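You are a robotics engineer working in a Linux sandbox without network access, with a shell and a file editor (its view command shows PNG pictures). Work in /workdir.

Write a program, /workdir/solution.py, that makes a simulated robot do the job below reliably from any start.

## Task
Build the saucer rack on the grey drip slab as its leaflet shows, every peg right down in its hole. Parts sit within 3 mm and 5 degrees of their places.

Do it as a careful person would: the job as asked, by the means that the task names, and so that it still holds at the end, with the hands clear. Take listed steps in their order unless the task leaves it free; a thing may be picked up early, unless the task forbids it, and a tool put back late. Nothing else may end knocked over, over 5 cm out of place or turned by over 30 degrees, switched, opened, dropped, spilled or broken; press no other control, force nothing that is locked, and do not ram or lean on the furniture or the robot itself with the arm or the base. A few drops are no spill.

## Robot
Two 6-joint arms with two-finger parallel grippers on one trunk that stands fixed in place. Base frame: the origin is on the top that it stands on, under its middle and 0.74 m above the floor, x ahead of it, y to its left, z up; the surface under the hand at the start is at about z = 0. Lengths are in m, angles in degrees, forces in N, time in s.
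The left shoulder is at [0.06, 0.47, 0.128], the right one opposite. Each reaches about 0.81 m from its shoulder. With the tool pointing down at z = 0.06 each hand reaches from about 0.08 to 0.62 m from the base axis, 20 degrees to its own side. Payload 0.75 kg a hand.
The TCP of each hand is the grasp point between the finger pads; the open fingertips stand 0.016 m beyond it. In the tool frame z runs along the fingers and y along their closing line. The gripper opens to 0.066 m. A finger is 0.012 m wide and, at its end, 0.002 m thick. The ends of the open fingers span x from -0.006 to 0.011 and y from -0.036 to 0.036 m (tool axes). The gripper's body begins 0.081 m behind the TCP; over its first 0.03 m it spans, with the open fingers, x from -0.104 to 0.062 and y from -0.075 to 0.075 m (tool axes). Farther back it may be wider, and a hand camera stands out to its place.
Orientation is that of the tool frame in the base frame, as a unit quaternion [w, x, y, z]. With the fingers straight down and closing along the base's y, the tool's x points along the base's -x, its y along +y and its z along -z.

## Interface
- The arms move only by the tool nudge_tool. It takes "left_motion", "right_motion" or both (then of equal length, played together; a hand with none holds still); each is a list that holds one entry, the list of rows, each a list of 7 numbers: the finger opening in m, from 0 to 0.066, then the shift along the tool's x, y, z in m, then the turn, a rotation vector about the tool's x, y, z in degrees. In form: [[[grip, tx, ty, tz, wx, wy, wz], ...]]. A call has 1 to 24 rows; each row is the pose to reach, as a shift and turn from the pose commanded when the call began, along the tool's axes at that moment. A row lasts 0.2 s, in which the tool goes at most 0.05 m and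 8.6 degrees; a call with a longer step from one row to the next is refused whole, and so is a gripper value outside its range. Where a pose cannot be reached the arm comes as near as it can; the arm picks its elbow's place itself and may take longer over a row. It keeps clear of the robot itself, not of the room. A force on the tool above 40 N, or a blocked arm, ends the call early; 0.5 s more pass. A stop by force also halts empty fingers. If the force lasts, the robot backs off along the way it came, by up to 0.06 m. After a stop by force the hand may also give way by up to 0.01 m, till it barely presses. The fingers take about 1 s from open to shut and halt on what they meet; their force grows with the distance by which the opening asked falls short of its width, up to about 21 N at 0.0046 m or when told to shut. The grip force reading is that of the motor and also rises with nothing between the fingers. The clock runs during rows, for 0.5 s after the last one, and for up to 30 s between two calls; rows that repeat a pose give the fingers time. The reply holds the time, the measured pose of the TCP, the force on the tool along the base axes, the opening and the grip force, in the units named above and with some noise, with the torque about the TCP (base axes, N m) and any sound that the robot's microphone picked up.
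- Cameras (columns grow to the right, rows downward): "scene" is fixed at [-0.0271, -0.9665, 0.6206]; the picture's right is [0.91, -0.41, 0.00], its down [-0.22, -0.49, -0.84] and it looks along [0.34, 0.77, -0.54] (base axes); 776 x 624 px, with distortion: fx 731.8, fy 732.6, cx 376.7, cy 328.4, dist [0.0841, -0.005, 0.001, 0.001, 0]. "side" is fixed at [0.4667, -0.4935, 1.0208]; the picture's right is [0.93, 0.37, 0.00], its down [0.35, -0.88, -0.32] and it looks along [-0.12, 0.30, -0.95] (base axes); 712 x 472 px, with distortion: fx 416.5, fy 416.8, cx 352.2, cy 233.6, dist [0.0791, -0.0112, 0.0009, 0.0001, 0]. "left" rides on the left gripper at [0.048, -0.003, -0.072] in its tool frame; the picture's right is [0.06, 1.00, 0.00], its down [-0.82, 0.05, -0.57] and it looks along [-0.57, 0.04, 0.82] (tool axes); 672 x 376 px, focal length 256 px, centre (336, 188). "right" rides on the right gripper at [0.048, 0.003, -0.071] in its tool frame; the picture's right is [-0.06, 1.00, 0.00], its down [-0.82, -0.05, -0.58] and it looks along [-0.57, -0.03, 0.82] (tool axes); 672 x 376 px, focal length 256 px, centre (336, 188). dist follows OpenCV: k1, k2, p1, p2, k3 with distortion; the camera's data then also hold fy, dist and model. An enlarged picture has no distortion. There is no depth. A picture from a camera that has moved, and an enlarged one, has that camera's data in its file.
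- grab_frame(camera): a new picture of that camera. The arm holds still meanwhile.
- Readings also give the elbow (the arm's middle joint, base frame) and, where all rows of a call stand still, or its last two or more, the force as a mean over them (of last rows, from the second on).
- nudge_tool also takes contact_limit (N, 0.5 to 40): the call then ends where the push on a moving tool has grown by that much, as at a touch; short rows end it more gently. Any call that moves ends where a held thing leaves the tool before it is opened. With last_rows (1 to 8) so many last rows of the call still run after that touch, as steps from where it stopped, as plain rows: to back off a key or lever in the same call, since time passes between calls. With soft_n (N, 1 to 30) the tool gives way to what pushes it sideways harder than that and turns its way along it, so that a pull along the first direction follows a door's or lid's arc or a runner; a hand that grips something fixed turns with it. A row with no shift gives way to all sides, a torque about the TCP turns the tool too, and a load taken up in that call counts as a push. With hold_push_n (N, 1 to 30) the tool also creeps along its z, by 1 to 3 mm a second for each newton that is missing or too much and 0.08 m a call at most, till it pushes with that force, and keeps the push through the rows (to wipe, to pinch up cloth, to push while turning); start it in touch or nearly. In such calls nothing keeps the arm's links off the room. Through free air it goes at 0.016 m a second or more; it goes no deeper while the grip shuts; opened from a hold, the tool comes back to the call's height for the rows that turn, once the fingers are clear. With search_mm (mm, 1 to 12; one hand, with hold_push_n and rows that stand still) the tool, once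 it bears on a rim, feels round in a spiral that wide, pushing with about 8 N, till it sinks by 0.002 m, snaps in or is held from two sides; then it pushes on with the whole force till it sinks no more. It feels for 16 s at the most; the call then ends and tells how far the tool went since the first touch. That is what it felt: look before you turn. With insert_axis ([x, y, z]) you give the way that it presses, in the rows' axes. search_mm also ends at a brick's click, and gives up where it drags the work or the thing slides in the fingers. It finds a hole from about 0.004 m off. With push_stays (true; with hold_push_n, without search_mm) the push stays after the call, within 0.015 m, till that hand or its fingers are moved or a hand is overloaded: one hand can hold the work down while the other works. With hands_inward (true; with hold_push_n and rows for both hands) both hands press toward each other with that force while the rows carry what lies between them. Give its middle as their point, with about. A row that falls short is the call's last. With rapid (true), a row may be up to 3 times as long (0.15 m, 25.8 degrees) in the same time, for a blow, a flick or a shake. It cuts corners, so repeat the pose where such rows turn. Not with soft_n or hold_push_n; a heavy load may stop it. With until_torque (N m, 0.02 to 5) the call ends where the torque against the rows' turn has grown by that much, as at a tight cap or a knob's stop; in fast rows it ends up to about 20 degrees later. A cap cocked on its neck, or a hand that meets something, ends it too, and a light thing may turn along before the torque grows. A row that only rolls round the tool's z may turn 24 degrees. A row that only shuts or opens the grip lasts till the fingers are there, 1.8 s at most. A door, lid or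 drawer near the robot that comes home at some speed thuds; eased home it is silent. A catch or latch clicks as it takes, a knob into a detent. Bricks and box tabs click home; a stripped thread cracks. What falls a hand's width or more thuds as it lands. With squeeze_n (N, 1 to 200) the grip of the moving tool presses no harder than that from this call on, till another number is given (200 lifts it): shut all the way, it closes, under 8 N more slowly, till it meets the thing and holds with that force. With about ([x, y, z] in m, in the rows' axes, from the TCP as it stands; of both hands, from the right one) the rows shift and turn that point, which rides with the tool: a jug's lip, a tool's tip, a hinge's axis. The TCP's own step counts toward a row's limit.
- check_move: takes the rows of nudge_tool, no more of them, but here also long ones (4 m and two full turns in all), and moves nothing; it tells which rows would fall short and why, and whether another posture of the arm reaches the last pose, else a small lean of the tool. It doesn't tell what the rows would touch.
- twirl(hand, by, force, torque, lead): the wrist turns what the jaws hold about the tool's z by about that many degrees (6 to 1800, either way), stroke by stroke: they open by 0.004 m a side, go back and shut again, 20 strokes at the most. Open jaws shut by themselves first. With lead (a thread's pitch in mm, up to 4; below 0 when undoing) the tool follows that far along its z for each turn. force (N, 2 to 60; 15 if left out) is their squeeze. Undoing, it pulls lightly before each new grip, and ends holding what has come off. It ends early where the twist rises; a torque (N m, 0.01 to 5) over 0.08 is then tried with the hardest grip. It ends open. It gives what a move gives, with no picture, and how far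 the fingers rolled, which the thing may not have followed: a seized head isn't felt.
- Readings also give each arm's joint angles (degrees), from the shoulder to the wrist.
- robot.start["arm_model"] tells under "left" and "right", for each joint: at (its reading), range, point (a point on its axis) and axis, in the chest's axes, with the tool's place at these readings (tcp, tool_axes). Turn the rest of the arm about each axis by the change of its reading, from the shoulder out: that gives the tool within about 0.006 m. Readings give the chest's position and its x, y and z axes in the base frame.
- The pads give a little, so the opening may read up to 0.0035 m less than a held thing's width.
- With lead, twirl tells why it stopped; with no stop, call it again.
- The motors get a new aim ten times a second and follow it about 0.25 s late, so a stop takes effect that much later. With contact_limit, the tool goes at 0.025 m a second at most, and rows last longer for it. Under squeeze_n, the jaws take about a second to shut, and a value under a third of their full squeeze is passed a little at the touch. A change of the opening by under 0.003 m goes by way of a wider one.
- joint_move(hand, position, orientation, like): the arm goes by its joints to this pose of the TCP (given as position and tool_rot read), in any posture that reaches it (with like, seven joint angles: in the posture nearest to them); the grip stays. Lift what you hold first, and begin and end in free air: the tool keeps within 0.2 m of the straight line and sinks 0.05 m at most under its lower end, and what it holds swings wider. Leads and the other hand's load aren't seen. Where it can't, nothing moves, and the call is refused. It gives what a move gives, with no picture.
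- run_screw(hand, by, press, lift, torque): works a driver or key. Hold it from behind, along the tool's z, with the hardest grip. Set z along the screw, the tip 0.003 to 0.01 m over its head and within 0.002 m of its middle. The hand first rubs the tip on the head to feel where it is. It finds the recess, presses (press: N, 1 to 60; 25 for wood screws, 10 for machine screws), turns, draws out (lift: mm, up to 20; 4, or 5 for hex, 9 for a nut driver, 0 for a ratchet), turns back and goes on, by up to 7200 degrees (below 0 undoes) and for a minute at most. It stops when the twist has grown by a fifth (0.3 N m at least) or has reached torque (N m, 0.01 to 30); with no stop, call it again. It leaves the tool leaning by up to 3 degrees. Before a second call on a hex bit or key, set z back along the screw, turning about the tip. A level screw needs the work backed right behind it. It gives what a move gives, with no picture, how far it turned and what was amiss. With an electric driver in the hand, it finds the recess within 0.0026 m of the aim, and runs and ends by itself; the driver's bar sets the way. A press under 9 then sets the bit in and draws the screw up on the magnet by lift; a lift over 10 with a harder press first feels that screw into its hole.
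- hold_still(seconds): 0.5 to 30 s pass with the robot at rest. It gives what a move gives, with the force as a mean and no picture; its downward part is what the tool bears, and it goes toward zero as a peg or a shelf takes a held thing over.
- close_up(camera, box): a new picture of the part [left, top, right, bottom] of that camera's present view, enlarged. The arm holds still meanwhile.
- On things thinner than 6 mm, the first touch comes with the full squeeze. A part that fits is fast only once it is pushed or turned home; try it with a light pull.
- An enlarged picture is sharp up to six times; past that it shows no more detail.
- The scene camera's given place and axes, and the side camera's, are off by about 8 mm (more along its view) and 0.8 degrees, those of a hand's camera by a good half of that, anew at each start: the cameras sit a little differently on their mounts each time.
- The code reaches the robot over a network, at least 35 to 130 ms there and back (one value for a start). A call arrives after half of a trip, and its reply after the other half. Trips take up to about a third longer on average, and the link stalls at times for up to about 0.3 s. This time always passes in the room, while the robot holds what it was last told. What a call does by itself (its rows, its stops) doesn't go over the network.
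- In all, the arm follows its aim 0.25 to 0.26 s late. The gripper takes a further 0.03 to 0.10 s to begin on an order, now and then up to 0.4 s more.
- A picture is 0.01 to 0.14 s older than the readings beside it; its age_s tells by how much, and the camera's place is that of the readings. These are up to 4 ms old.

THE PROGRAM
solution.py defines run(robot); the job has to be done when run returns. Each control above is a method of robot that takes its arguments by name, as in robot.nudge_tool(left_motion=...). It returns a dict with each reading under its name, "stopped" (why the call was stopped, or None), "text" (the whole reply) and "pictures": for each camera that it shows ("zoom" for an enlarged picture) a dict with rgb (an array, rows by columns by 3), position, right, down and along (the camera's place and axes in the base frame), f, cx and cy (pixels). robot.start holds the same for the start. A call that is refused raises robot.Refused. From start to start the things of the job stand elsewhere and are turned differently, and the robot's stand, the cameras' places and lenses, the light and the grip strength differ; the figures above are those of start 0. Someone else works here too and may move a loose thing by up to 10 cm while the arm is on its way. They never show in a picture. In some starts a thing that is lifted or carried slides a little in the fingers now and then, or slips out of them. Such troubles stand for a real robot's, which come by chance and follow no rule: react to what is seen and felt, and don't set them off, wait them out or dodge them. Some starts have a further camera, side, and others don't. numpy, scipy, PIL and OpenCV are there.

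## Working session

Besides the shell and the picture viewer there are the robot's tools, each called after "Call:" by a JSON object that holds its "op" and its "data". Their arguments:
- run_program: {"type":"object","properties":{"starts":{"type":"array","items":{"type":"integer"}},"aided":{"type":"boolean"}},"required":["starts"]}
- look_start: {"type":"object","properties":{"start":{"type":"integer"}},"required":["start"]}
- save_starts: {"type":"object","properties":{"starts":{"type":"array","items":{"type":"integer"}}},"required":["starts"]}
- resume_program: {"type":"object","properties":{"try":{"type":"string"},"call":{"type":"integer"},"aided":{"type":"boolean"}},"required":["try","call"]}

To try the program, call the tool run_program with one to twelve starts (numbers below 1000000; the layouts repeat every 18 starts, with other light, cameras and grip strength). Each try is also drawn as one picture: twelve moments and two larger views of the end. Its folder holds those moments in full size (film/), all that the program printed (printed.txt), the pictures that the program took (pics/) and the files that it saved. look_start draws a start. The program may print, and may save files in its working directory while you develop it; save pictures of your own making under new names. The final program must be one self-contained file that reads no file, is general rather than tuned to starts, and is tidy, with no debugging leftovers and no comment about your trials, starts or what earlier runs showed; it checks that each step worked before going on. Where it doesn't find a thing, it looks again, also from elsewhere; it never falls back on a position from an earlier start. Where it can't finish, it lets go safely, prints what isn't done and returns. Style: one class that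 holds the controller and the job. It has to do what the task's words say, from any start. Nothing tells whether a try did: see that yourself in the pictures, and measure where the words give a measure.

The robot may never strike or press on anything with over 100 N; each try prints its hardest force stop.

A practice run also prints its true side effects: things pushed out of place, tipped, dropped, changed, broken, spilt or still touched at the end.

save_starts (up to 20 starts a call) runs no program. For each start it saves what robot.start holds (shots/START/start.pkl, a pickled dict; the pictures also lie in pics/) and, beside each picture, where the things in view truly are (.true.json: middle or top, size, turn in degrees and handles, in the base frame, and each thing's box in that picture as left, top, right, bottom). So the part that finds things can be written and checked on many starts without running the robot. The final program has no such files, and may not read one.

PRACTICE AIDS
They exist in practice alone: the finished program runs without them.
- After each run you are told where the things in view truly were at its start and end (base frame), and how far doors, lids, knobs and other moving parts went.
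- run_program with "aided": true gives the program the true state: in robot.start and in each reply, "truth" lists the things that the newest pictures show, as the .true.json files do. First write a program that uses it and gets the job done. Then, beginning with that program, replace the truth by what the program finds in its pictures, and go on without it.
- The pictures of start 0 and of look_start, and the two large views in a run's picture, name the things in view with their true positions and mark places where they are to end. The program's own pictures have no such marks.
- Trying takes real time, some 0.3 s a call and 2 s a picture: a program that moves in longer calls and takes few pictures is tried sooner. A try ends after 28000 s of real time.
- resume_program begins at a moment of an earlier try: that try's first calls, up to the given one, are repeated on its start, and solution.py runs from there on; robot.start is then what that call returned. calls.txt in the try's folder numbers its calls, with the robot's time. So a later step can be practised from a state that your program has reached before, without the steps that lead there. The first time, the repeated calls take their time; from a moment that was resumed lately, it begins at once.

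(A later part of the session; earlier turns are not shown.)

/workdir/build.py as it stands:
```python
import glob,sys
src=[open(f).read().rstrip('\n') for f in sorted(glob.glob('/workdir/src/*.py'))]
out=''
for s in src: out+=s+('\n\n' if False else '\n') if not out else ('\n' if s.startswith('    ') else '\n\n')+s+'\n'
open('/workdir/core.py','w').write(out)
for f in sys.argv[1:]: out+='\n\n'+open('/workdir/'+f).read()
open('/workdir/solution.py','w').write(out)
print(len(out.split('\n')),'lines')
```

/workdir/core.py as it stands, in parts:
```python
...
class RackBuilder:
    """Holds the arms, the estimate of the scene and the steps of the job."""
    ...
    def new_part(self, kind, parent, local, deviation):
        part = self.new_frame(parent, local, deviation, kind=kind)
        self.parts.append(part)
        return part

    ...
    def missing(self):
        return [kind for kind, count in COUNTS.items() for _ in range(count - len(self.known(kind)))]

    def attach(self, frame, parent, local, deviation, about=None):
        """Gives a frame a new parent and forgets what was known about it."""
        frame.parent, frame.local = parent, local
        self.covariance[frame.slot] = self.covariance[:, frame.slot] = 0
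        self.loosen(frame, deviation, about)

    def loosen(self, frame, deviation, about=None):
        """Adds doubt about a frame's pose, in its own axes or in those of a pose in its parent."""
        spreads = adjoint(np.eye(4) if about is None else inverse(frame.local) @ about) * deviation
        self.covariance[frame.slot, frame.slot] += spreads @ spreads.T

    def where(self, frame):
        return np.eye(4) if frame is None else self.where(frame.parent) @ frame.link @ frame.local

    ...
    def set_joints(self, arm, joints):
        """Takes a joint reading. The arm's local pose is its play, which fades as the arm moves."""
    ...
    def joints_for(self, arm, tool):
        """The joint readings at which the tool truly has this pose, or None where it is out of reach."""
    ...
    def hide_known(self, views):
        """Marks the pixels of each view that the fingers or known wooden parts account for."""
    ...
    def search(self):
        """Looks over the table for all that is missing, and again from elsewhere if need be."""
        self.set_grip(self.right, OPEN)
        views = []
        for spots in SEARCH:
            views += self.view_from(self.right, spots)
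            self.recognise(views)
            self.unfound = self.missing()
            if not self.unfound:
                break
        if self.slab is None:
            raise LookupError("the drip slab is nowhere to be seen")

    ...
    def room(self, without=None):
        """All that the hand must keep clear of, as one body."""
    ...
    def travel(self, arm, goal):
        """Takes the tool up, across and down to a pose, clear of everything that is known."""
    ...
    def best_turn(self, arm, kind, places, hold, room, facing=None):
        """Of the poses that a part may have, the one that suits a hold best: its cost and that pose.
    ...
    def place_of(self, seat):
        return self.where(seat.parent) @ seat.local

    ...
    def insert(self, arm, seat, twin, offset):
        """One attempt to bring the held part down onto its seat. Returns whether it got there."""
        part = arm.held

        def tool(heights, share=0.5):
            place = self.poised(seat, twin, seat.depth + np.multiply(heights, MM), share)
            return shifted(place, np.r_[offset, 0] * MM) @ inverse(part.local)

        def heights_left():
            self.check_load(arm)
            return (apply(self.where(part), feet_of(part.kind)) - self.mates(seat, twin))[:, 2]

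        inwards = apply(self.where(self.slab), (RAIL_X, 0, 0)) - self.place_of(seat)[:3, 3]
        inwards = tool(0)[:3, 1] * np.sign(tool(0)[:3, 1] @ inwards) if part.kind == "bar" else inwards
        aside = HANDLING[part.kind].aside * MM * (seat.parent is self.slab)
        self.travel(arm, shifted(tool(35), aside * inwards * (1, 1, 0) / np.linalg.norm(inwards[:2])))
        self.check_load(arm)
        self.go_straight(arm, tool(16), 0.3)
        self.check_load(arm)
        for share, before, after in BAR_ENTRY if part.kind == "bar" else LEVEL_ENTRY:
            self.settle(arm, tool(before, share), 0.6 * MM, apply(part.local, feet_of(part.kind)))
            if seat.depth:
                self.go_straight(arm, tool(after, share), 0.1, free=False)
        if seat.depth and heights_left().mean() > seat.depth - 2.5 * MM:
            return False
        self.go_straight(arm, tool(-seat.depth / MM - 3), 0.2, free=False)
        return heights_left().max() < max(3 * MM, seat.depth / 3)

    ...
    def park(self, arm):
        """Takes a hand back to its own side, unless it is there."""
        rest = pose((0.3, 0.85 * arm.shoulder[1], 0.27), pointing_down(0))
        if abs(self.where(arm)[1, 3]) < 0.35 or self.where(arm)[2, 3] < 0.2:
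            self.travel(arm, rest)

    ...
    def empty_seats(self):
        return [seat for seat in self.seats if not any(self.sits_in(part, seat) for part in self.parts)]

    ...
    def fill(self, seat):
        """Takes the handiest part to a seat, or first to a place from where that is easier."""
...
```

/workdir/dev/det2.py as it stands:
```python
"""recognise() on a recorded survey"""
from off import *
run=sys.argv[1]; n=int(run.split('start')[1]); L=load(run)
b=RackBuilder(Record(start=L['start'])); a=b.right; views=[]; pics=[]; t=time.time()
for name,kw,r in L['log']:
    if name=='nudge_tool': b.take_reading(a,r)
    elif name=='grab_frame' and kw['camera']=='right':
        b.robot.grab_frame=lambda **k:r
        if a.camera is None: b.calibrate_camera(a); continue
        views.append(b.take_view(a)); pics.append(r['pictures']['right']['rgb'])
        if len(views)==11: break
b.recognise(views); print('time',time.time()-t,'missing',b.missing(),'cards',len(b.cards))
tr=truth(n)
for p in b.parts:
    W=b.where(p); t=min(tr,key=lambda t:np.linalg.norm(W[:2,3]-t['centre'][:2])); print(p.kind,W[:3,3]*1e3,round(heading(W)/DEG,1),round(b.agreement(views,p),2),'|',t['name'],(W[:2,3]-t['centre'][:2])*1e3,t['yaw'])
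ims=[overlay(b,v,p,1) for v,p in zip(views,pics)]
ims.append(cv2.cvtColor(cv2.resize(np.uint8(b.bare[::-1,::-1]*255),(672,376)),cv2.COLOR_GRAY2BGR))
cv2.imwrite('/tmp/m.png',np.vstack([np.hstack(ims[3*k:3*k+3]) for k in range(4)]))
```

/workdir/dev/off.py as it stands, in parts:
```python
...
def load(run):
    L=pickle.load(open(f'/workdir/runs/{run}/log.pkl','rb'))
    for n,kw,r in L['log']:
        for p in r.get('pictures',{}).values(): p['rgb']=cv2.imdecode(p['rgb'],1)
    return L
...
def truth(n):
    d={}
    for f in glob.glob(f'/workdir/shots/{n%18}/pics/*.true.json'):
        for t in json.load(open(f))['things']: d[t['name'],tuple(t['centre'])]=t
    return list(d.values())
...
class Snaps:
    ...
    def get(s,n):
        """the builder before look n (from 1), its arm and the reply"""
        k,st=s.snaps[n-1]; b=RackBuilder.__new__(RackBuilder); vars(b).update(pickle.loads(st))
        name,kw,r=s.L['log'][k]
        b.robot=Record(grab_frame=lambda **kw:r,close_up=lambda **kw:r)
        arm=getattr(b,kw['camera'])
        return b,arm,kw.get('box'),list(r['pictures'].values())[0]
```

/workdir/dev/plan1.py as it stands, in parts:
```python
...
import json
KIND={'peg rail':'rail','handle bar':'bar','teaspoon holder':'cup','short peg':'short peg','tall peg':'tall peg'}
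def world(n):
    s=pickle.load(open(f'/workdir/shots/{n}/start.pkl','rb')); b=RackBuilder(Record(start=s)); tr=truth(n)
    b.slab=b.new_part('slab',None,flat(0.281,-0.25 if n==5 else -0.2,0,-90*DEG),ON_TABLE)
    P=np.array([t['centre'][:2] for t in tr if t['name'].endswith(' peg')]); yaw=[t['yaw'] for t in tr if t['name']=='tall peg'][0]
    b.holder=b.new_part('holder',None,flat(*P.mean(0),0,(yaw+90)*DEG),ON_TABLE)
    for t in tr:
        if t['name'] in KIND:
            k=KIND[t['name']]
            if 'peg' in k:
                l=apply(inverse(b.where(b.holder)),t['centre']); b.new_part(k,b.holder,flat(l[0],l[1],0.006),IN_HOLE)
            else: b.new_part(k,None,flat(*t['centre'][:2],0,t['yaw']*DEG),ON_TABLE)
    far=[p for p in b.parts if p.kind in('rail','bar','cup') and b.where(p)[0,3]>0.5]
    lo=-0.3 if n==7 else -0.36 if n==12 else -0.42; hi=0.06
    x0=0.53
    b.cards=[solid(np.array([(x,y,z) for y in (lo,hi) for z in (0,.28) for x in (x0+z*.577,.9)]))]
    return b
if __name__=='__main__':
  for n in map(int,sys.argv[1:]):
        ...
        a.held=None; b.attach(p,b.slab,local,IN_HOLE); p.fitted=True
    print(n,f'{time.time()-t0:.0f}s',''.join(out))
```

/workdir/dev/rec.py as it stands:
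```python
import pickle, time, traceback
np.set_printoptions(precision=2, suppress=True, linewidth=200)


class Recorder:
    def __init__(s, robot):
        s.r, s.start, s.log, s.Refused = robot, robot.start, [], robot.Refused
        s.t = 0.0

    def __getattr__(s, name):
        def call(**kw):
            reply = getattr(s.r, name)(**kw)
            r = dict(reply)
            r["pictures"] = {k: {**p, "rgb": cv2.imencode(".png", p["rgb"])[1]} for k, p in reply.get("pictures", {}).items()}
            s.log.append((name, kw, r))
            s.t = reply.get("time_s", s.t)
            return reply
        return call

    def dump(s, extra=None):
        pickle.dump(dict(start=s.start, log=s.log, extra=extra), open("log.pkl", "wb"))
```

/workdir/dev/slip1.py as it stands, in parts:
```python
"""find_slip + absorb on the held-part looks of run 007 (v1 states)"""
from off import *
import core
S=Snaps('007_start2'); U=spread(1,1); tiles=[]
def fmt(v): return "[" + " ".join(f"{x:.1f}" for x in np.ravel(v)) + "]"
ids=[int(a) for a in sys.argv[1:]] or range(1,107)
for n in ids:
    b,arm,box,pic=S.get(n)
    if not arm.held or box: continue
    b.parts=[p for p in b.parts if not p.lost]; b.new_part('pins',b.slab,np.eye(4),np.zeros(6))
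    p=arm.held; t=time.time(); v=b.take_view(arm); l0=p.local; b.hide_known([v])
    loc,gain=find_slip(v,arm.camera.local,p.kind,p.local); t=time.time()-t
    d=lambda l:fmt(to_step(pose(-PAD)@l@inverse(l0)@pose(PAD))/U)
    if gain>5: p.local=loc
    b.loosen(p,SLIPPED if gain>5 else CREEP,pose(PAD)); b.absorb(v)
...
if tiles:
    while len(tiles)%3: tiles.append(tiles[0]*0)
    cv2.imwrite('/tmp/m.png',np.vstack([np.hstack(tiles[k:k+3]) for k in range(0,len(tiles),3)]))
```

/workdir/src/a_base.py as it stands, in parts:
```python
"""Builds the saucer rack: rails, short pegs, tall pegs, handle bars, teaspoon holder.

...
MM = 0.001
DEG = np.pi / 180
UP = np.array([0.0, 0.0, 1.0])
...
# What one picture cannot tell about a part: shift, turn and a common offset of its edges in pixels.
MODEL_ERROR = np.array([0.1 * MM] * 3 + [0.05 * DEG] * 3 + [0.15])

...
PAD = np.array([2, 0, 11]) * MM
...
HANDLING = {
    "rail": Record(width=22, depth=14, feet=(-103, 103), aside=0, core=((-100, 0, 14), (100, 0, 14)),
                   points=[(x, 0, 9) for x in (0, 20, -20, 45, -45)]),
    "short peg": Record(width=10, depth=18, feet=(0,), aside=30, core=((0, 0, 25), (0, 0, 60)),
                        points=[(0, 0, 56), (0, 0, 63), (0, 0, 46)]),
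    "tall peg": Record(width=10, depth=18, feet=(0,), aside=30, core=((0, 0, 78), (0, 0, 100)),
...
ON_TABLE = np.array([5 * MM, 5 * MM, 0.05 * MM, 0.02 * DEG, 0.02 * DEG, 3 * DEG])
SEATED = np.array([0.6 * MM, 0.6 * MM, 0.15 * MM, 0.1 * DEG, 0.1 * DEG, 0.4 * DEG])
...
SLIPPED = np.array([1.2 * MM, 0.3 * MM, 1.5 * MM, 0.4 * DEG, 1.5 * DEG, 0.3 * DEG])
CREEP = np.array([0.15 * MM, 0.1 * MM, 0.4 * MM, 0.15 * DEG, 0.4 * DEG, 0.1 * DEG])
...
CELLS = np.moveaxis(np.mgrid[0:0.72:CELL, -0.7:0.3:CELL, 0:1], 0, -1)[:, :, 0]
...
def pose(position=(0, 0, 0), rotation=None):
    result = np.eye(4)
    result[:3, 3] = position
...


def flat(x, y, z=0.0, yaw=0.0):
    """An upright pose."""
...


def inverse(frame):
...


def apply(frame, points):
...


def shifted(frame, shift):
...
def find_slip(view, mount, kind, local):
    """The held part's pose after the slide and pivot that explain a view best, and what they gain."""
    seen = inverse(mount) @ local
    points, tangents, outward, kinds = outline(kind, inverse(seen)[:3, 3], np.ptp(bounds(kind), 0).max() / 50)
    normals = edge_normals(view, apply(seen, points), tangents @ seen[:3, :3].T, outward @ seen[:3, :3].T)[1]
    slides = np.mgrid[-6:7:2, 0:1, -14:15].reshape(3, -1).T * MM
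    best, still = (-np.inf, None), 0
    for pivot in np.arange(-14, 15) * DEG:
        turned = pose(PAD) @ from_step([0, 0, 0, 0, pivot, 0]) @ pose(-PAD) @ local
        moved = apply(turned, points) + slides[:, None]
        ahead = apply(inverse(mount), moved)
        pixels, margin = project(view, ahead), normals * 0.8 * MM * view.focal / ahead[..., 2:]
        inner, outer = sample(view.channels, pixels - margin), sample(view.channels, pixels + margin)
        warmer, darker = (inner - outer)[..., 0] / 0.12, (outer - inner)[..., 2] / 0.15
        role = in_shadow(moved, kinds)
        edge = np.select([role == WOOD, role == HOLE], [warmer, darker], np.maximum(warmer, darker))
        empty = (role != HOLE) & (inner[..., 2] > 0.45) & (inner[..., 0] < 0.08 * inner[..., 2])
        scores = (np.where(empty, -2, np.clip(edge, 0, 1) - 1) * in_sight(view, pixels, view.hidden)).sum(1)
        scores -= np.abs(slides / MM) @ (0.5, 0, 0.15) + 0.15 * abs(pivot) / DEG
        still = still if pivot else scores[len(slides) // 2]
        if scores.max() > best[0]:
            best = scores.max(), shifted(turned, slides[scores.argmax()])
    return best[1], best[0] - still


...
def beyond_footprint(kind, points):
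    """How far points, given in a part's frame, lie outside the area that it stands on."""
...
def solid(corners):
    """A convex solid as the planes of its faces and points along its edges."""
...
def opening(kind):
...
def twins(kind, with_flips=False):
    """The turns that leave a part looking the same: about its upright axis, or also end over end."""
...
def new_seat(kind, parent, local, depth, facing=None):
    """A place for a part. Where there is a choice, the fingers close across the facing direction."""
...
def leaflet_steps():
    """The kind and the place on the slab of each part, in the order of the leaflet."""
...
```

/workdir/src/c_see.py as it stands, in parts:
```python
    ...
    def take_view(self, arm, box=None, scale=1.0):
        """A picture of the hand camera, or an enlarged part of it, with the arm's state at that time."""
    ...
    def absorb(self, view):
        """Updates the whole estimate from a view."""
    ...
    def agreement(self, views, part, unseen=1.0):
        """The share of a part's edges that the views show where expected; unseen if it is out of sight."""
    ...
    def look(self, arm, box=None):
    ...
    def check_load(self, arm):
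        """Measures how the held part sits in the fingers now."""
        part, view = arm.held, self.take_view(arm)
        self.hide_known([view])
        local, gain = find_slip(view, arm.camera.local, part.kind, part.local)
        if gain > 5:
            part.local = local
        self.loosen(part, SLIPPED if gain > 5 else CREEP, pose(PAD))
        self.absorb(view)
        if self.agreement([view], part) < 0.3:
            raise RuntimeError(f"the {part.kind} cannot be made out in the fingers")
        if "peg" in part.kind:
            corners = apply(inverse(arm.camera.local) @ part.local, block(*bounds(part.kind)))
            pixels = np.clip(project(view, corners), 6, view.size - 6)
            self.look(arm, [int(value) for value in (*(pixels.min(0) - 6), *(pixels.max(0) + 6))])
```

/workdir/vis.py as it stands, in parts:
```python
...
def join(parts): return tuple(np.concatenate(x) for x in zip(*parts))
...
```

```bash
cd /workdir/dev && cat > crop1.py <<'EOF'
from off import *
S=Snaps('007_start2'); tiles=[]
for n in map(int,sys.argv[1:]):
    b,arm,box,pic=S.get(n)
    rgb=np.clip(255*(pic['rgb']/arm.white)**0.6,0,255).astype(np.uint8)[...,::-1]
    t=cv2.resize(rgb[80:280,300:376],None,fx=4,fy=4,interpolation=cv2.INTER_CUBIC); cv2.putText(t,str(n),(2,25),0,1,(255,0,255),2)
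    for y in range(0,800,40): t[y,::6]=(255,0,0)
    tiles.append(t)
cv2.imwrite('/tmp/m.png',np.hstack(tiles))
EOF
python3 crop1.py 14 16 23 25 27 32 34; grep -nE "look(2[2-8]) " -B1 ../runs/007_start2/trace.txt | cut -c1-200
```

```text
69- 142.3 c87       travel right [302.4 39.6 112.9] err [0.0 1.0 -9.6] gap 21.9
70: 142.3 c88       look22  slab#0 0.38 d[-0.4 0.3 -0.1]; tall peg#14 0.13 d[0.5 0.4 -0.1]
--
77- 153.5 c94   PLACE right [329.4 -214.8 11.8]
78: 153.5 c95       look23  HELD 0.98 d[2.6 0.2 -5.2 -0.3 -5.1 -0.0] sd[0.3 0.2 1.0 0.1 0.3 0.7]; slab#0 0.38 d[-0.1 0.7 0.4]
79: 153.5 c96       look24 zoom HELD 0.91 d[0.5 0.0 -1.9 0.1 0.6 0.0] sd[0.2 0.1 0.5 0.1 0.1 0.7]; short peg#13 0.00 d[-0.1 -0.0 -0.1]
80- 158.0 c97       travel right [335.0 -214.8 133.8] err [-1.1 -1.9 0.7] gap 8.7
81: 158.0 c98       look25  HELD 0.84 d[-2.3 -0.0 -1.0 -0.0 2.2 0.0] sd[1.2 0.2 1.1 0.2 1.3 0.8]
82: 158.0 c99       look26 zoom HELD 0.78 d[-0.4 0.2 -2.0 0.2 1.5 0.0] sd[0.5 0.2 0.7 0.1 0.6 0.8]
83- 160.4 c100      go z119 err [1.2 0.6 2.3] [0.3 -0.7 0.1] F [4.6 2.5 0.3] gap 8.7
84: 160.4 c101      look27  HELD 0.85 d[-0.1 0.0 -0.1 0.0 0.2 0.0] sd[0.5 0.1 0.7 0.1 0.6 0.8]; slab#0 0.47 d[0.0 -0.3 0.0]
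--
90- 171.1 c107      PUSH z85 err [0.5 0.2 1.0] [0.2 -0.1 -0.3] F [1.1 -0.9 1.3] gap 8.7
91: 171.1 c108      look28  HELD 0.73 d[1.1 -0.1 6.0 -0.1 2.1 0.0] sd[2.0 0.3 1.2 0.3 1.9 0.8]; slab#0 0.34 d[0.1 0.1 0.2]
```

View /tmp/m.png

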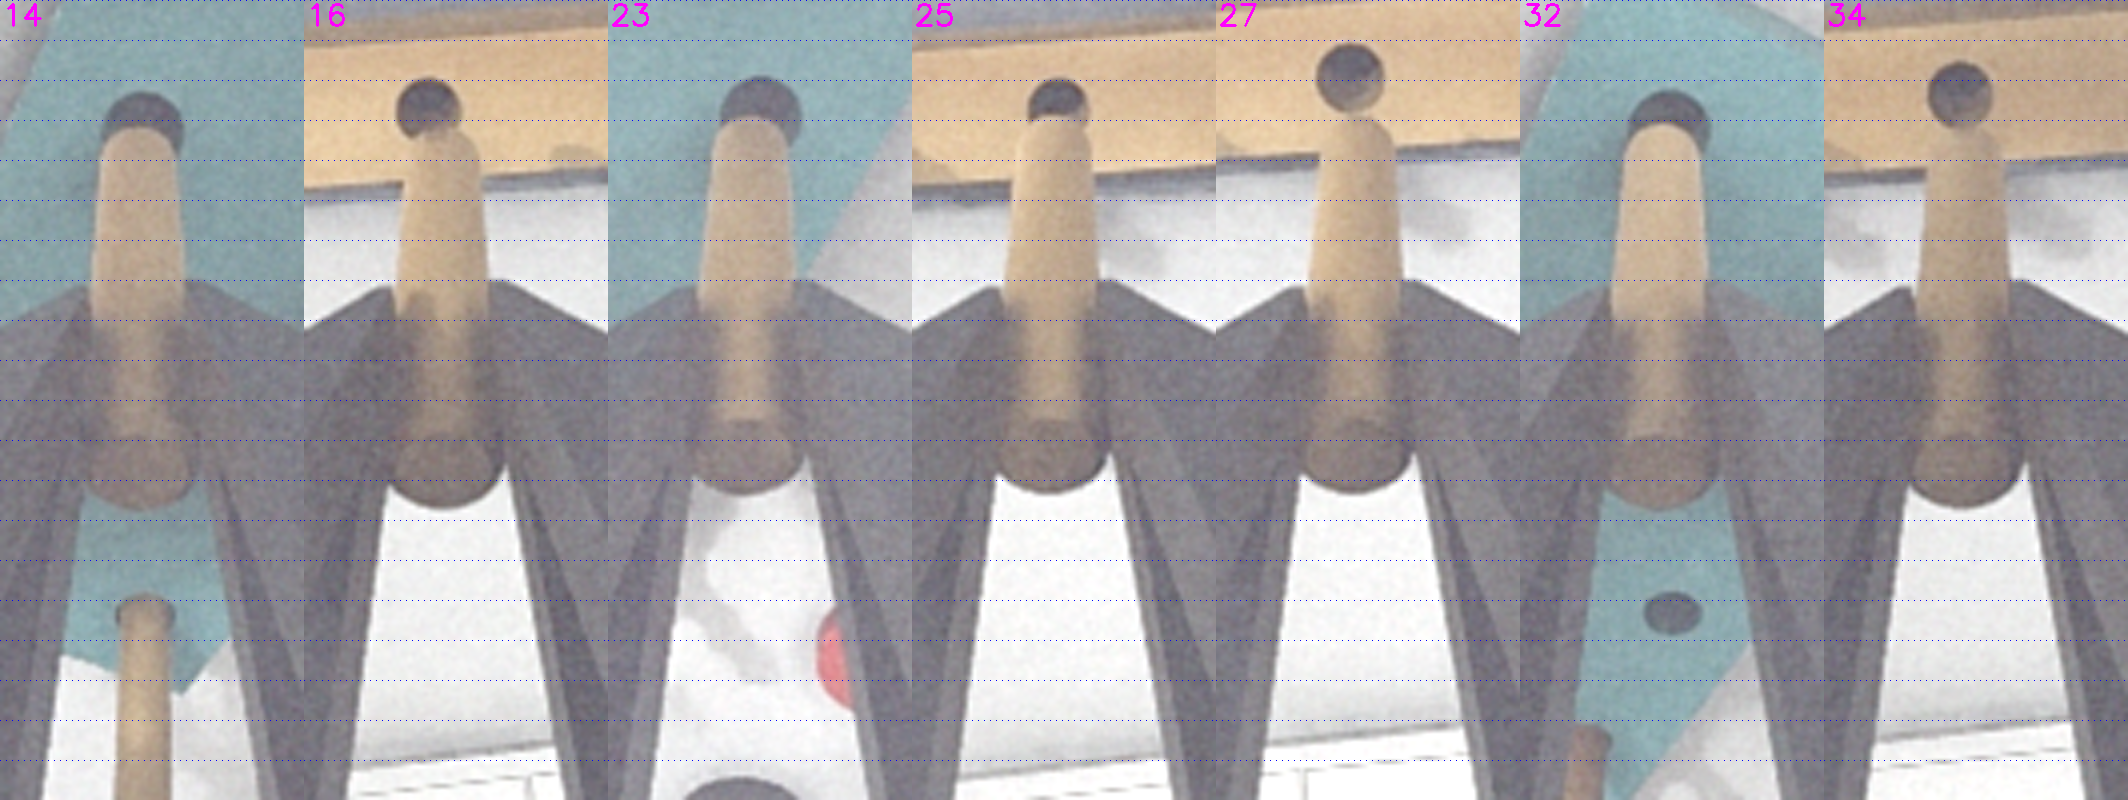

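```bash
cd /workdir && python3 - <<'EOF'
s=open('src/c_see.py').read()
old=s[s.index("        part, view = arm.held, self.take_view(arm)"):s.index("        if self.agreement([view], part) < 0.3:")]
new="""        part = arm.held
        self.loosen(part, CREEP, pose(PAD))
        view = self.look(arm)
        self.hide_known([view])
        local, gain = find_slip(view, arm.camera.local, part.kind, part.local)
        if gain > 5:
            part.local = local
            self.loosen(part, SLIPPED, pose(PAD))
            self.absorb(view)
"""
s=s.replace(old,new); open('src/c_see.py','w').write(s)
s=open('src/a_base.py').read()
s=s.replace("[0.05 * DEG] * 3 + [0.15])","[0.05 * DEG] * 3 + [0.25])")
s=s.replace("np.mgrid[-6:7:2, 0:1, -14:15]","np.mgrid[-6:7:2, 0:1, -24:25]")
open('src/a_base.py','w').write(s)
EOF
python3 build.py
cat > dev/plan2.py <<'EOF'
from off import *
KIND={'peg rail':'rail','handle bar':'bar','teaspoon holder':'cup','short peg':'short peg','tall peg':'tall peg'}
def world(n):
    s=pickle.load(open(f'/workdir/shots/{n}/start.pkl','rb')); b=RackBuilder(Record(start=s)); tr=truth(n)
    sl=[t['centre'][1] for t in tr if t['name']=='drip slab']; y=sl[0] if sl else -0.25 if n in(2,5) else -0.2
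    b.slab=b.new_part('slab',None,flat(0.281,y,0,-90*DEG),ON_TABLE); b.new_part('pins',b.slab,np.eye(4),np.zeros(6))
    b.seats=[new_seat(k,b.slab,l,HANDLING[k].depth,b.slab.local[:3,1] if 'peg' in k else None) for k,l in leaflet_steps()]
    P=np.array([t['centre'][:2] for t in tr if t['name'].endswith(' peg')]); yaw=[t['yaw'] for t in tr if t['name']=='tall peg'][0]
    h=b.new_part('holder',None,flat(*P.mean(0),0,(yaw+90)*DEG),ON_TABLE)
    for t in tr:
        if t['name'] in KIND:
            k=KIND[t['name']]
            if 'peg' in k:
                l=apply(inverse(b.where(h)),t['centre']); b.new_part(k,h,flat(l[0],l[1],0.006),SEATED)
            else: b.new_part(k,None,flat(*t['centre'][:2],0,t['yaw']*DEG),ON_TABLE)
    lo=-0.3 if n==7 else -0.36 if n==12 else -0.42; hi=0.06; x0=0.53
    b.cards=[solid(np.array([(x,y,z) for y in (lo,hi) for z in (0,.28) for x in (x0+z*.577,.9)]))]
    b.bare=1.0*((CELLS[...,0]<0.53)&(CELLS[...,1]<0.15)&(CELLS[...,1]>-0.6))
    for p in b.parts: b.bare*=beyond_footprint(p.kind,apply(inverse(b.where(p)),CELLS))>0.004
    return b
def stub(b,out):
    def follow(arm,legs,speed=1,free=True):
        b.set_joints(arm,legs[-1][-1]); out.append('' if speed==1 else '!slow')
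    b.follow=follow; b.ready_left=lambda:None; pl=b.plan
    def plan(*a):
        r=pl(*a); last.append(r); return r
    b.plan=plan; last=[]
    def pick(arm,p,twin,hold):
        cost=[m.cost for m in last if getattr(m,'hold',None) is hold and m.part is p][0]; last.clear()
        arm.gap=opening(p.kind); T=b.where(p)@twin@hold
        b.travel(arm,shifted(T,0.045*UP)); b.set_joints(arm,b.joints_for(arm,shifted(T,0.03*UP)))
        b.attach(p,arm,inverse(hold),SEATED); arm.held=p; arm.gap=HANDLING[p.kind].width*MM
        out.append(f"{'LEFT:' if arm is b.left else ''}{p.kind[0]}{cost:.1f}/p{np.arcsin(hold[0,2])/DEG:.0f}/{(apply(hold,PAD)/MM)[[0,2]].round().astype(int).tolist()} ".replace(', ',','))
    def place(arm,seat):
        p=arm.held; goal=b.place_of(seat)
        g=b.best_turn(arm,p.kind,[goal@t for t in twins(p.kind)],inverse(p.local),b.room(p),seat.facing)[1]
        b.travel(arm,shifted(g@inverse(p.local),0.045*UP)); arm.held=None; b.attach(p,seat.parent,seat.local,SEATED)
        if seat.parent is not b.slab: out.append(f'->rest{goal[:2,3]} ')
    b.pick,b.place=pick,place
if __name__=='__main__':
  for n in map(int,sys.argv[1:]):
    b=world(n); t0=time.time(); out=[]; stub(b,out)
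    for k in range(20):
        e=b.empty_seats()
        if not e: break
        try: b.park(b.left); b.fill(e[0])
        except (RuntimeError,LookupError) as x: out.append(f'\n FAIL {x!r}'); break
    print(n,f'{time.time()-t0:.0f}s',b.missing(),''.join(out),flush=True)
EOF
cd dev; (OMP_NUM_THREADS=1 python3 plan2.py 15 0 1 2 3 4 5 6 7 > /tmp/p1 2>&1 & OMP_NUM_THREADS=1 python3 plan2.py 8 9 10 11 12 13 14 16 17 > /tmp/p2 2>&1; wait); cat /tmp/p1 /tmp/p2
```

```text
1665 lines
15 5s [] r0.7/p0/[0,9] LEFT:r1.2/p25/[0,9] ->rest[ 0.45 -0.04] r0.7/p0/[0,9] s0.2/p0/[0,56] s0.3/p0/[0,56] s0.3/p0/[0,56] s0.5/p0/[0,63] s0.6/p0/[0,56] s1.2/p18/[0,63] t0.1/p0/[0,78] t0.1/p0/[0,78] t0.5/p0/[0,78] t0.5/p10/[0,78] b0.2/p0/[0,8] b0.4/p0/[0,8] c0.1/p0/[0,62] 
0 4s [] r0.7/p0/[0,9] r0.7/p0/[0,9] s0.2/p0/[0,56] s0.2/p0/[0,56] s0.2/p0/[0,56] s0.5/p10/[0,56] s0.7/p10/[0,56] s3.1/p32/[0,63] t0.2/p0/[0,78] t0.1/p0/[0,78] t0.8/p18/[0,78] t0.8/p18/[0,78] b0.2/p0/[0,8] b0.3/p0/[0,8] c0.1/p0/[0,62] 
1 4s [] r0.7/p0/[0,9] r0.7/p0/[0,9] s0.3/p0/[0,56] s0.6/p10/[0,56] s0.6/p10/[0,56] s0.7/p10/[0,56] s1.6/p18/[0,63] s1.8/p25/[0,63] t0.3/p0/[0,78] t0.8/p18/[0,78] t0.8/p18/[0,78] t1.1/p25/[0,78] b0.2/p0/[0,8] b0.2/p0/[0,8] c0.1/p0/[0,62] 
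2 4s [] r0.7/p0/[0,9] r0.7/p0/[0,9] s0.2/p0/[0,56] s0.2/p0/[0,56] s0.2/p0/[0,56] s0.3/p0/[0,56] s0.5/p0/[0,63] s1.2/p18/[0,63] t0.1/p0/[0,78] t0.1/p0/[0,78] t0.5/p10/[0,78] t0.5/p10/[0,78] b0.3/p0/[0,8] b0.3/p0/[0,8] c0.1/p0/[0,62] 
3 4s [] r0.7/p0/[0,9] r0.6/p0/[0,9] s0.2/p0/[0,56] s0.2/p0/[0,56] s0.2/p0/[0,56] s0.5/p10/[0,56] s0.6/p10/[0,56] s3.2/p32/[0,63] t0.2/p0/[0,78] t0.1/p0/[0,78] t0.8/p18/[0,78] t0.8/p18/[0,78] b0.2/p0/[0,8] b0.2/p0/[0,8] c0.1/p0/[0,62] 
4 4s [] r0.6/p0/[0,9] r0.6/p0/[0,9] s0.2/p0/[0,56] s0.6/p10/[0,56] s0.7/p10/[0,56] s0.8/p18/[0,56] s1.6/p18/[0,63] s3.2/p32/[0,63] t0.5/p10/[0,78] t0.8/p18/[0,78] t0.9/p18/[0,78] t1.1/p25/[0,78] b0.2/p0/[0,8] b0.3/p0/[0,8] c0.1/p0/[0,62] 
5 4s [] r0.6/p0/[0,9] r0.6/p0/[0,9] s0.2/p0/[0,56] s0.2/p0/[0,56] s0.2/p0/[0,56] s0.3/p0/[0,56] s0.5/p0/[0,63] s0.8/p10/[0,56] t0.1/p0/[0,78] t0.1/p0/[0,78] t0.2/p0/[0,78] t0.5/p10/[0,78] b0.2/p0/[0,8] b0.3/p0/[0,8] c0.1/p0/[0,62] 
6 4s [] r0.7/p0/[0,9] r0.7/p0/[0,9] s0.2/p0/[0,56] s0.2/p0/[0,56] s0.2/p0/[0,56] s0.5/p0/[0,63] s0.7/p10/[0,56] s1.2/p18/[0,63] t0.2/p0/[0,78] t0.5/p10/[0,78] t0.5/p10/[0,78] t0.5/p10/[0,78] b0.3/p0/[0,8] b1.0/p-18/[15,8] c0.1/p0/[0,62] 
7 4s [] r0.6/p0/[0,9] r0.7/p0/[0,9] s0.2/p0/[0,56] s0.2/p0/[0,56] s0.2/p0/[0,56] s0.5/p0/[0,63] s0.7/p10/[0,56] s1.3/p18/[0,63] t0.2/p0/[0,78] t0.1/p0/[0,78] t0.5/p10/[0,78] t0.5/p10/[0,78] b0.2/p0/[0,8] b0.4/p0/[0,8] c0.1/p0/[0,62] 
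8 4s [] r0.7/p0/[0,9] r0.7/p0/[0,9] s0.3/p0/[0,56] s0.3/p0/[0,56] s0.5/p10/[0,56] s0.6/p0/[0,63] s0.9/p10/[0,56] s1.2/p18/[0,63] t0.2/p0/[0,78] t0.5/p10/[0,78] t0.6/p10/[0,78] t0.8/p18/[0,78] b0.2/p0/[0,8] b0.2/p0/[0,8] c0.1/p0/[0,62] 
9 4s [] r0.7/p0/[0,9] r0.7/p0/[0,9] s0.2/p0/[0,56] s0.2/p0/[0,56] s0.2/p0/[0,56] s0.5/p0/[0,63] s0.7/p10/[0,56] s1.2/p18/[0,63] t0.2/p0/[0,78] t0.5/p10/[0,78] t0.5/p10/[0,78] t0.8/p18/[0,78] b0.3/p0/[0,8] b1.3/p-25/[15,8] c0.1/p0/[0,62] 
10 6s [] r0.6/p0/[0,9] r0.7/p0/[0,9] s0.2/p0/[0,56] s0.2/p0/[0,56] s0.6/p10/[0,56] s0.9/p18/[0,56] s1.8/p18/[0,63] LEFT:s0.4/p0/[0,63] ->rest[0.25 0.05] s0.2/p0/[0,56] t0.2/p0/[0,78] t0.5/p10/[0,78] t1.1/p25/[0,78] t1.1/p25/[0,78] b0.2/p0/[0,8] b0.2/p0/[0,8] c0.1/p0/[0,62] 
11 4s [] r0.7/p0/[0,9] r0.7/p0/[0,9] s0.6/p10/[0,56] s0.6/p10/[0,56] s0.6/p10/[0,56] s0.9/p18/[0,56] s1.6/p18/[0,63] s1.7/p25/[0,63] t0.5/p10/[0,78] t0.8/p18/[0,78] t0.9/p18/[0,78] t1.1/p25/[0,78] b0.3/p0/[0,8] b0.3/p0/[0,8] c0.1/p0/[0,62] 
12 6s [] r0.7/p0/[0,9] r0.7/p0/[0,9] s0.2/p0/[0,56] s0.2/p0/[0,56] s0.2/p0/[0,56] s0.5/p10/[0,56] s0.8/p10/[0,56] LEFT:s0.5/p0/[0,63] ->rest[0.31 0.04] s0.2/p0/[0,56] t0.2/p0/[0,78] t0.5/p10/[0,78] t0.8/p18/[0,78] t0.8/p18/[0,78] b0.3/p0/[0,8] b0.5/p0/[0,8] c0.1/p0/[0,62] 
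13 6s [] r0.7/p0/[0,9] r0.7/p0/[0,9] s0.6/p10/[0,56] s0.8/p18/[0,56] s0.9/p18/[0,56] s1.0/p18/[0,56] s2.1/p32/[0,63] LEFT:s0.7/p10/[0,56] ->rest[0.3 0.1] s0.9/p18/[0,56] t0.5/p10/[0,78] t1.1/p25/[0,78] t1.1/p25/[0,78] t2.0/p32/[0,60] b0.2/p0/[0,8] b0.3/p0/[0,8] c0.1/p0/[0,62] 
14 4s [] r0.7/p0/[0,9] r0.7/p0/[0,9] s0.3/p0/[0,56] s0.3/p0/[0,56] s0.5/p0/[0,63] s0.8/p10/[0,56] s0.8/p10/[0,56] s0.9/p10/[0,56] t0.2/p0/[0,78] t0.1/p0/[0,78] t0.5/p10/[0,78] t0.5/p10/[0,78] b0.2/p0/[0,8] b0.2/p0/[0,8] c0.1/p0/[0,62] 
16 4s [] r0.7/p0/[0,9] r0.7/p0/[0,9] s0.2/p0/[0,56] s0.2/p0/[0,56] s0.2/p0/[0,56] s0.5/p0/[0,63] s0.7/p10/[0,56] s1.2/p18/[0,63] t0.2/p0/[0,78] t0.1/p0/[0,78] t0.6/p10/[0,78] t0.5/p10/[0,78] b0.2/p0/[0,8] b0.2/p0/[0,8] c0.1/p0/[0,62] 
17 5s [] r0.9/p0/[0,9] r0.7/p0/[0,9] s0.2/p0/[0,56] s0.2/p0/[0,56] s0.2/p0/[0,56] s0.3/p0/[0,56] s0.5/p10/[0,56] s0.6/p0/[0,63] t0.1/p0/[0,78] t0.1/p0/[0,78] t0.2/p0/[0,78] t0.1/p0/[0,78] b0.2/p0/[0,8] b0.2/p0/[0,8] c0.1/p0/[0,62] 
```

```bash
cd /workdir && python3 build.py dev/rec.py dev/full.py
```

```text
1767 lines
```

Call:
{"op": "run_program", "data": {"starts": [20,33], "aided": true}}

```text
start 20: the program ran to its end; ended at 190 s after 136 calls; force stops 0; side effects: none; picture: runs/009_start20/film.png
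truly, at the start (base frame, m): peg rail middle [0.399, -0.237, 0.009], turned 84.0 degrees; peg rail middle [0.467, -0.268, 0.009], turned 87.0 degrees; tall peg middle [0.335, 0.042, 0.062], turned 93.0 degrees; tall peg middle [0.381, 0.0, 0.062], turned 93.0 degrees; short peg middle [0.203, 0.035, 0.041], turned 93.0 degrees; short peg middle [0.293, -0.004, 0.041], turned 93.0 degrees; short peg middle [0.206, -0.008, 0.041], turned 93.0 degrees; short peg middle [0.291, 0.04, 0.041], turned 93.0 degrees; short peg middle [0.337, -0.002, 0.041], turned 93.0 degrees; short peg middle [0.379, 0.044, 0.041], turned 93.0 degrees; tall peg middle [0.247, 0.038, 0.062], turned 93.0 degrees; tall peg middle [0.25, -0.006, 0.062], turned 93.0 degrees; handle bar middle [0.397, -0.45, 0.006], turned -104.0 degrees; handle bar middle [0.296, -0.555, 0.006], turned -156.0 degrees; teaspoon holder middle [0.238, -0.466, 0.04], turned -143.0 degrees; peg holder middle [0.292, 0.018, 0.011], turned -87.0 degrees
truly, at the end (base frame, m): peg rail middle [0.399, -0.237, 0.009], turned 84.0 degrees; peg rail middle [0.467, -0.268, 0.009], turned 87.0 degrees; tall peg middle [0.335, 0.042, 0.062], turned 93.0 degrees; tall peg middle [0.381, 0.0, 0.062], turned 93.0 degrees; short peg middle [0.203, 0.035, 0.041], turned 93.0 degrees; short peg middle [0.293, -0.004, 0.041], turned 93.0 degrees; short peg middle [0.206, -0.008, 0.041], turned 93.0 degrees; short peg middle [0.291, 0.04, 0.041], turned 93.0 degrees; short peg middle [0.337, -0.002, 0.041], turned 93.0 degrees; short peg middle [0.379, 0.044, 0.041], turned 93.0 degrees; tall peg middle [0.247, 0.038, 0.062], turned 93.0 degrees; tall peg middle [0.25, -0.006, 0.062], turned 93.0 degrees; handle bar middle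 [0.397, -0.45, 0.006], turned -104.0 degrees; handle bar middle [0.296, -0.555, 0.006], turned -156.0 degrees; teaspoon holder middle [0.238, -0.466, 0.04], turned -143.0 degrees; gas knob middle [0.471, 0.135, 0.011], turned -160.0 degrees
Setback: the left arm was stopped: stopped in row 19 (left hand): the arm was blocked; the commanded pose is now the measured one.
Setback: the left arm was stopped: out of reach.
Setback: the left arm was stopped: out of reach.
Setback: the left arm was stopped: out of reach.
Setback: the left arm was stopped: out of reach.
Setback: the left arm was stopped: out of reach.
Setback: the left arm was stopped: out of reach.
Setback: the left arm was stopped: out of reach.
Setback: the left arm was stopped: out of reach.
Setback: the left arm was stopped: out of reach.
Setback: the left arm was stopped: out of reach.
Setback: the left arm was stopped: out of reach.
Setback: the left arm was stopped: out of reach.
Setback: the left arm was stopped: out of reach.
Setback: the left arm was stopped: out of reach.
Setback: the left arm was stopped: out of reach.
Setback: the left arm was stopped: out of reach.
Setback: the left arm was stopped: out of reach.
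Setback: the left arm was stopped: out of reach.
Setback: the left arm was stopped: out of reach.
Setback: the left arm was stopped: out of reach.
Setback: the left arm was stopped: out of reach.
Setback: the left arm was stopped: out of reach.
Setback: the left arm was stopped: out of reach.
Setback: the left arm was stopped: out of reach.
Setback: the left arm was stopped: out of reach.
Setback: the left arm was stopped: out of reach.
Setback: the left arm was stopped: out of reach.
Setback: the left arm was stopped: out of reach.
Setback: the left arm was stopped: out of reach.
Setback: the left arm was stopped: out of reach.
Setback: the left arm was stopped: out of reach.
Setback: the left arm was stopped: out of reach.
Setback: the left arm was stopped: out of reach.
Setback: the left arm was stopped: out of reach.
Setback: the left arm was stopped: out of reach.
Setback: the left arm was stopped: out of reach.
Setback: the left arm was stopped: out of reach.
Setback: the left arm was stopped: out of reach.
Setback: the left arm was stopped: out of reach.
Setback: the left arm was stopped: out of reach.
Setback: the left arm was stopped: out of reach.
Setback: the left arm was stopped: out of reach.
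Setback: the left arm was stopped: out of reach.
Setback: the left arm was stopped: out of reach.
Not in place: every part.

start 33: the program ran to its end; ended at 1273 s after 851 calls; force stops 31, the hardest at 65 N; side effects: none; picture: runs/009_start33/film.png
truly, at the start (base frame, m): peg rail middle [0.498, 0.125, 0.009], turned -179.0 degrees; peg rail middle [0.418, -0.146, 0.009], turned -84.0 degrees; tall peg middle [0.308, 0.062, 0.062], turned 86.0 degrees; tall peg middle [0.349, 0.016, 0.062], turned 86.0 degrees; short peg middle [0.176, 0.071, 0.041], turned 86.0 degrees; short peg middle [0.261, 0.022, 0.041], turned 86.0 degrees; short peg middle [0.173, 0.027, 0.041], turned 86.0 degrees; short peg middle [0.264, 0.065, 0.041], turned 86.0 degrees; short peg middle [0.305, 0.019, 0.041], turned 86.0 degrees; short peg middle [0.352, 0.059, 0.041], turned 86.0 degrees; tall peg middle [0.22, 0.068, 0.062], turned 86.0 degrees; tall peg middle [0.217, 0.025, 0.062], turned 86.0 degrees; handle bar middle [0.406, -0.385, 0.006], turned -142.0 degrees; handle bar middle [0.49, -0.475, 0.006], turned -167.0 degrees; teaspoon holder middle [0.243, -0.418, 0.04], turned -168.0 degrees; drip slab middle [0.281, -0.2, 0.013], turned -90.0 degrees
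truly, at the end (base frame, m): peg rail middle [0.241, -0.164, 0.021], turned 90.0 degrees; peg rail middle [0.322, -0.164, 0.021], turned -90.0 degrees; tall peg middle [0.31, 0.068, 0.062], turned 88.0 degrees; tall peg middle [0.312, -0.032, 0.022], turned 166.0 degrees; short peg middle [0.178, 0.073, 0.041], turned 88.0 degrees; short peg middle [0.321, -0.124, 0.047], turned 70.0 degrees; short peg middle [0.357, -0.393, 0.005], turned -47.0 degrees; short peg middle [0.266, 0.069, 0.041], turned 88.0 degrees; short peg middle [0.322, -0.164, 0.047], turned 10.0 degrees; short peg middle [0.321, -0.203, 0.047], turned 173.0 degrees; tall peg middle [0.222, 0.071, 0.062], turned 88.0 degrees; tall peg middle [0.22, 0.027, 0.062], turned 89.0 degrees; handle bar middle [0.406, -0.385, 0.006], turned -142.0 degrees; handle bar middle [0.49, -0.475, 0.006], turned -167.0 degrees; teaspoon holder middle [0.243, -0.418, 0.04], turned -168.0 degrees; gas ring middle [0.346, 0.46, 0.042], turned -90.0 degrees
now the measured one.
Setback: the right arm was stopped: stopped in row 9 (right hand): the force on the tool passed its limit at 62 N (the readings are from after the stop); the commanded pose is now the measured one.
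Setback: the right arm was stopped: stopped in row 9 (right hand): the force on the tool passed its limit at 61 N (the readings are from after the stop); the commanded pose is now the measured one.
Setback: the right arm was stopped: stopped in row 9 (right hand): the force on the tool passed its limit at 46 N (the readings are from after the stop); the commanded pose is now the measured one.
Setback: the right arm was stopped: stopped in row 8 (right hand): the force on the tool passed its limit at 40 N (the readings are from after the stop); the commanded pose is now the measured one.
Setback: the right arm was stopped: stopped in row 8 (right hand): the force on the tool passed its limit at 40 N (the readings are from after the stop); the commanded pose is now the measured one.
Setback: the right arm was stopped: stopped in row 9 (right hand): the force on the tool passed its limit at 52 N (the readings are from after the stop); the commanded pose is now the measured one.
Setback: the right arm was stopped: stopped in row 9 (right hand): the force on the tool passed its limit at 62 N (the readings are from after the stop); the commanded pose is now the measured one.
Setback: the right arm was stopped: stopped in row 8 (right hand): the force on the tool passed its limit at 40 N (the readings are from after the stop); the commanded pose is now the measured one.
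Setback: the right arm was stopped: stopped in row 9 (right hand): the force on the tool passed its limit at 47 N (the readings are from after the stop); the commanded pose is now the measured one.
Setback: the right arm was stopped: stopped in row 9 (right hand): the force on the tool passed its limit at 40 N (the readings are from after the stop); the commanded pose is now the measured one.
Setback: the right arm was stopped: stopped in row 9 (right hand): the force on the tool passed its limit at 44 N (the readings are from after the stop); the commanded pose is now the measured one.
Setback: the right arm was stopped: stopped in row 9 (right hand): the force on the tool passed its limit at 40 N (the readings are from after the stop); the commanded pose is now the measured one.
Not in place: short peg, short peg, short peg, tall peg, tall peg, tall peg, tall peg, bar, bar, cup.
```

```bash
cd /workdir/runs; head -12 009_start20/trace.txt | cut -c1-220; python3 - <<'EOF'
import pickle
L=pickle.load(open('/workdir/runs/009_start20/log.pkl','rb'))
print({k:v for k,v in L['start'].items() if k.startswith('left')})
print(L['start']['arm_model']['left']['range'])
for n,kw,r in L['log'][:5]: print(n,r['text'][:700]); print()
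EOF
```

```text
   4.9 c1      !! travel the left arm was stopped: stopped in row 19 (left hand): the arm was blocked; the commanded pose is now the measured one
   4.9 c1    RECOVER real 5
   6.5 c2    RECOVER real 7
   9.0 c4      !! travel the left arm was stopped: out of reach
   9.0 c4    RECOVER real 10
  10.7 c5    RECOVER real 11
  13.1 c7      !! travel the left arm was stopped: out of reach
  13.1 c7    RECOVER real 14
  14.7 c8    RECOVER real 16
  17.2 c10     !! travel the left arm was stopped: out of reach
  17.2 c10   RECOVER real 18
  18.8 c11   RECOVER real 19
{'left_position': [0.3515, 0.0228, 0.2064], 'left_tool_rot': [-0.006, 0.003, 1.0, 0.009], 'left_wrist_force': [0.2, -0.4, 0.8], 'left_ft_torque': [0.05, 0.02, 0.02], 'left_finger_gap': 0.0659, 'left_finger_force': 0.1, 'left_joint angles': [56.9, 51.5, 0.0, 11.1, 0.0, 118.6, 56.4], 'left_elbow': [0.209, 0.242, 0.2679]}
[[-175.0, 175.0], [-104.0, 70.0], [0.0, 0.0], [2.0, 178.0], [-175.0, 175.0], [-105.0, 126.0], [-175.0, 175.0]]
nudge_tool time_s: 4.9
left_position: [0.4406, 0.1626, 0.3209]
left_tool_rot: [0.053, -0.003, 0.997, -0.05]
left_wrist_force: [-0.2, 0.7, -1.5]
left_ft_torque: [0.02, 0.01, -0.03]
left_finger_gap: 0.0659
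left_finger_force: 0.1
left_joint angles: [38.7, 43.3, 0.0, 1.4, 0.8, 126.9, 39.4]
left_elbow: [0.255, 0.3141, 0.305]
right_position: [0.3777, -0.4414, 0.2694]
right_tool_rot: [-0.009, -0.001, 1.0, -0.002]
right_wrist_force: [1.8, -0.2, 0.2]
right_ft_torque: [-0.02, -0.02, -0.02]
right_finger_gap: 0.0659
right_finger_force: 0.1
right_joint angles: [5.2, -6.6, 0.0, 89.6, -0.1, 98.0, 5.1]
right_elbow: [0.085, -0.468, 0.433]
left joints allow a turn about the tool's z of: [0.0, 0.0]
chest position: [0.0, 

hold_still time_s: 6.5
left_position: [0.4406, 0.1626, 0.3209]
left_tool_rot: [0.053, -0.003, 0.997, -0.05]
left_wrist_force: [-0.3, 0.8, -1.6]
left_mean force: [-0.53, 0.4, -0.93]
left_ft_torque: [0.01, 0.02, 0.03]
left_finger_gap: 0.0659
left_finger_force: 0.1
left_joint angles: [38.7, 43.3, 0.0, 1.4, 0.8, 126.9, 39.4]
left_elbow: [0.255, 0.3141, 0.305]
right_position: [0.3777, -0.4414, 0.2694]
right_tool_rot: [-0.009, -0.001, 1.0, -0.002]
right_wrist_force: [0.1, -0.3, 0.3]
right_mean force: [0.56, -0.05, 0.12]
right_ft_torque: [-0.01, 0.0, 0.03]
right_finger_gap: 0.0659
right_finger_force: 0.1
right_joint angles: [5.2, -6.6, 0.0, 89.6, -0.1, 98.0, 5.1]
right_elbow: [0.085, -0.468, 0.433]
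chest posi

hold_still time_s: 8.2
left_position: [0.4406, 0.1626, 0.3209]
left_tool_rot: [0.053, -0.003, 0.997, -0.05]
left_wrist_force: [-0.1, 0.6, -0.7]
left_mean force: [-0.26, 0.46, -0.85]
left_ft_torque: [0.04, -0.02, 0.04]
left_finger_gap: 0.0659
left_finger_force: 0.0
left_joint angles: [38.7, 43.3, 0.0, 1.4, 0.8, 126.9, 39.4]
left_elbow: [0.255, 0.3141, 0.305]
right_position: [0.3776, -0.4414, 0.2695]
right_tool_rot: [-0.009, -0.001, 1.0, -0.002]
right_wrist_force: [0.2, 2.2, -0.3]
right_mean force: [0.5, 0.03, 0.27]
right_ft_torque: [0.0, 0.01, -0.02]
right_finger_gap: 0.0659
right_finger_force: 0.1
right_joint angles: [5.2, -6.6, 0.0, 89.6, -0.1, 98.0, 5.1]
right_elbow: [0.085, -0.468, 0.433]
chest posi

nudge_tool time_s: 9.0
left_position: [0.4406, 0.1626, 0.3209]
left_tool_rot: [0.053, -0.003, 0.997, -0.05]
left_wrist_force: [-2.0, -0.7, 0.1]
left_ft_torque: [0.02, 0.03, -0.04]
left_finger_gap: 0.0659
left_finger_force: 0.1
left_joint angles: [38.7, 43.3, 0.0, 1.4, 0.8, 126.9, 39.4]
left_elbow: [0.255, 0.3141, 0.305]
left hand out of reach, approached as far as the arm can: row 1 (row 1: joint 3, 5 at its end (1 is at the shoulder); short by 0.004 m and 0.0 degrees)
right_position: [0.3776, -0.4414, 0.2695]
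right_tool_rot: [-0.009, -0.001, 1.0, -0.002]
right_wrist_force: [0.3, -0.1, 0.6]
right_ft_torque: [0.04, -0.04, -0.01]
right_finger_gap: 0.0659
right_finger_force: 0.1
right_joint angles: [5.2, 

hold_still time_s: 10.7
left_position: [0.4406, 0.1626, 0.3208]
left_tool_rot: [0.053, -0.003, 0.997, -0.05]
left_wrist_force: [-0.8, 0.6, -1.4]
left_mean force: [-0.76, 0.45, -0.67]
left_ft_torque: [0.01, 0.01, 0.01]
left_finger_gap: 0.0659
left_finger_force: 0.1
left_joint angles: [38.7, 43.3, 0.0, 1.4, 0.8, 126.9, 39.4]
left_elbow: [0.255, 0.3141, 0.305]
right_position: [0.3776, -0.4414, 0.2695]
right_tool_rot: [-0.009, -0.001, 1.0, -0.002]
right_wrist_force: [1.2, -0.1, 0.2]
right_mean force: [0.55, 0.26, 0.29]
right_ft_torque: [-0.04, -0.02, 0.0]
right_finger_gap: 0.0659
right_finger_force: 0.1
right_joint angles: [5.2, -6.6, 0.0, 89.6, -0.1, 98.0, 5.1]
right_elbow: [0.085, -0.468, 0.433]
chest po
```

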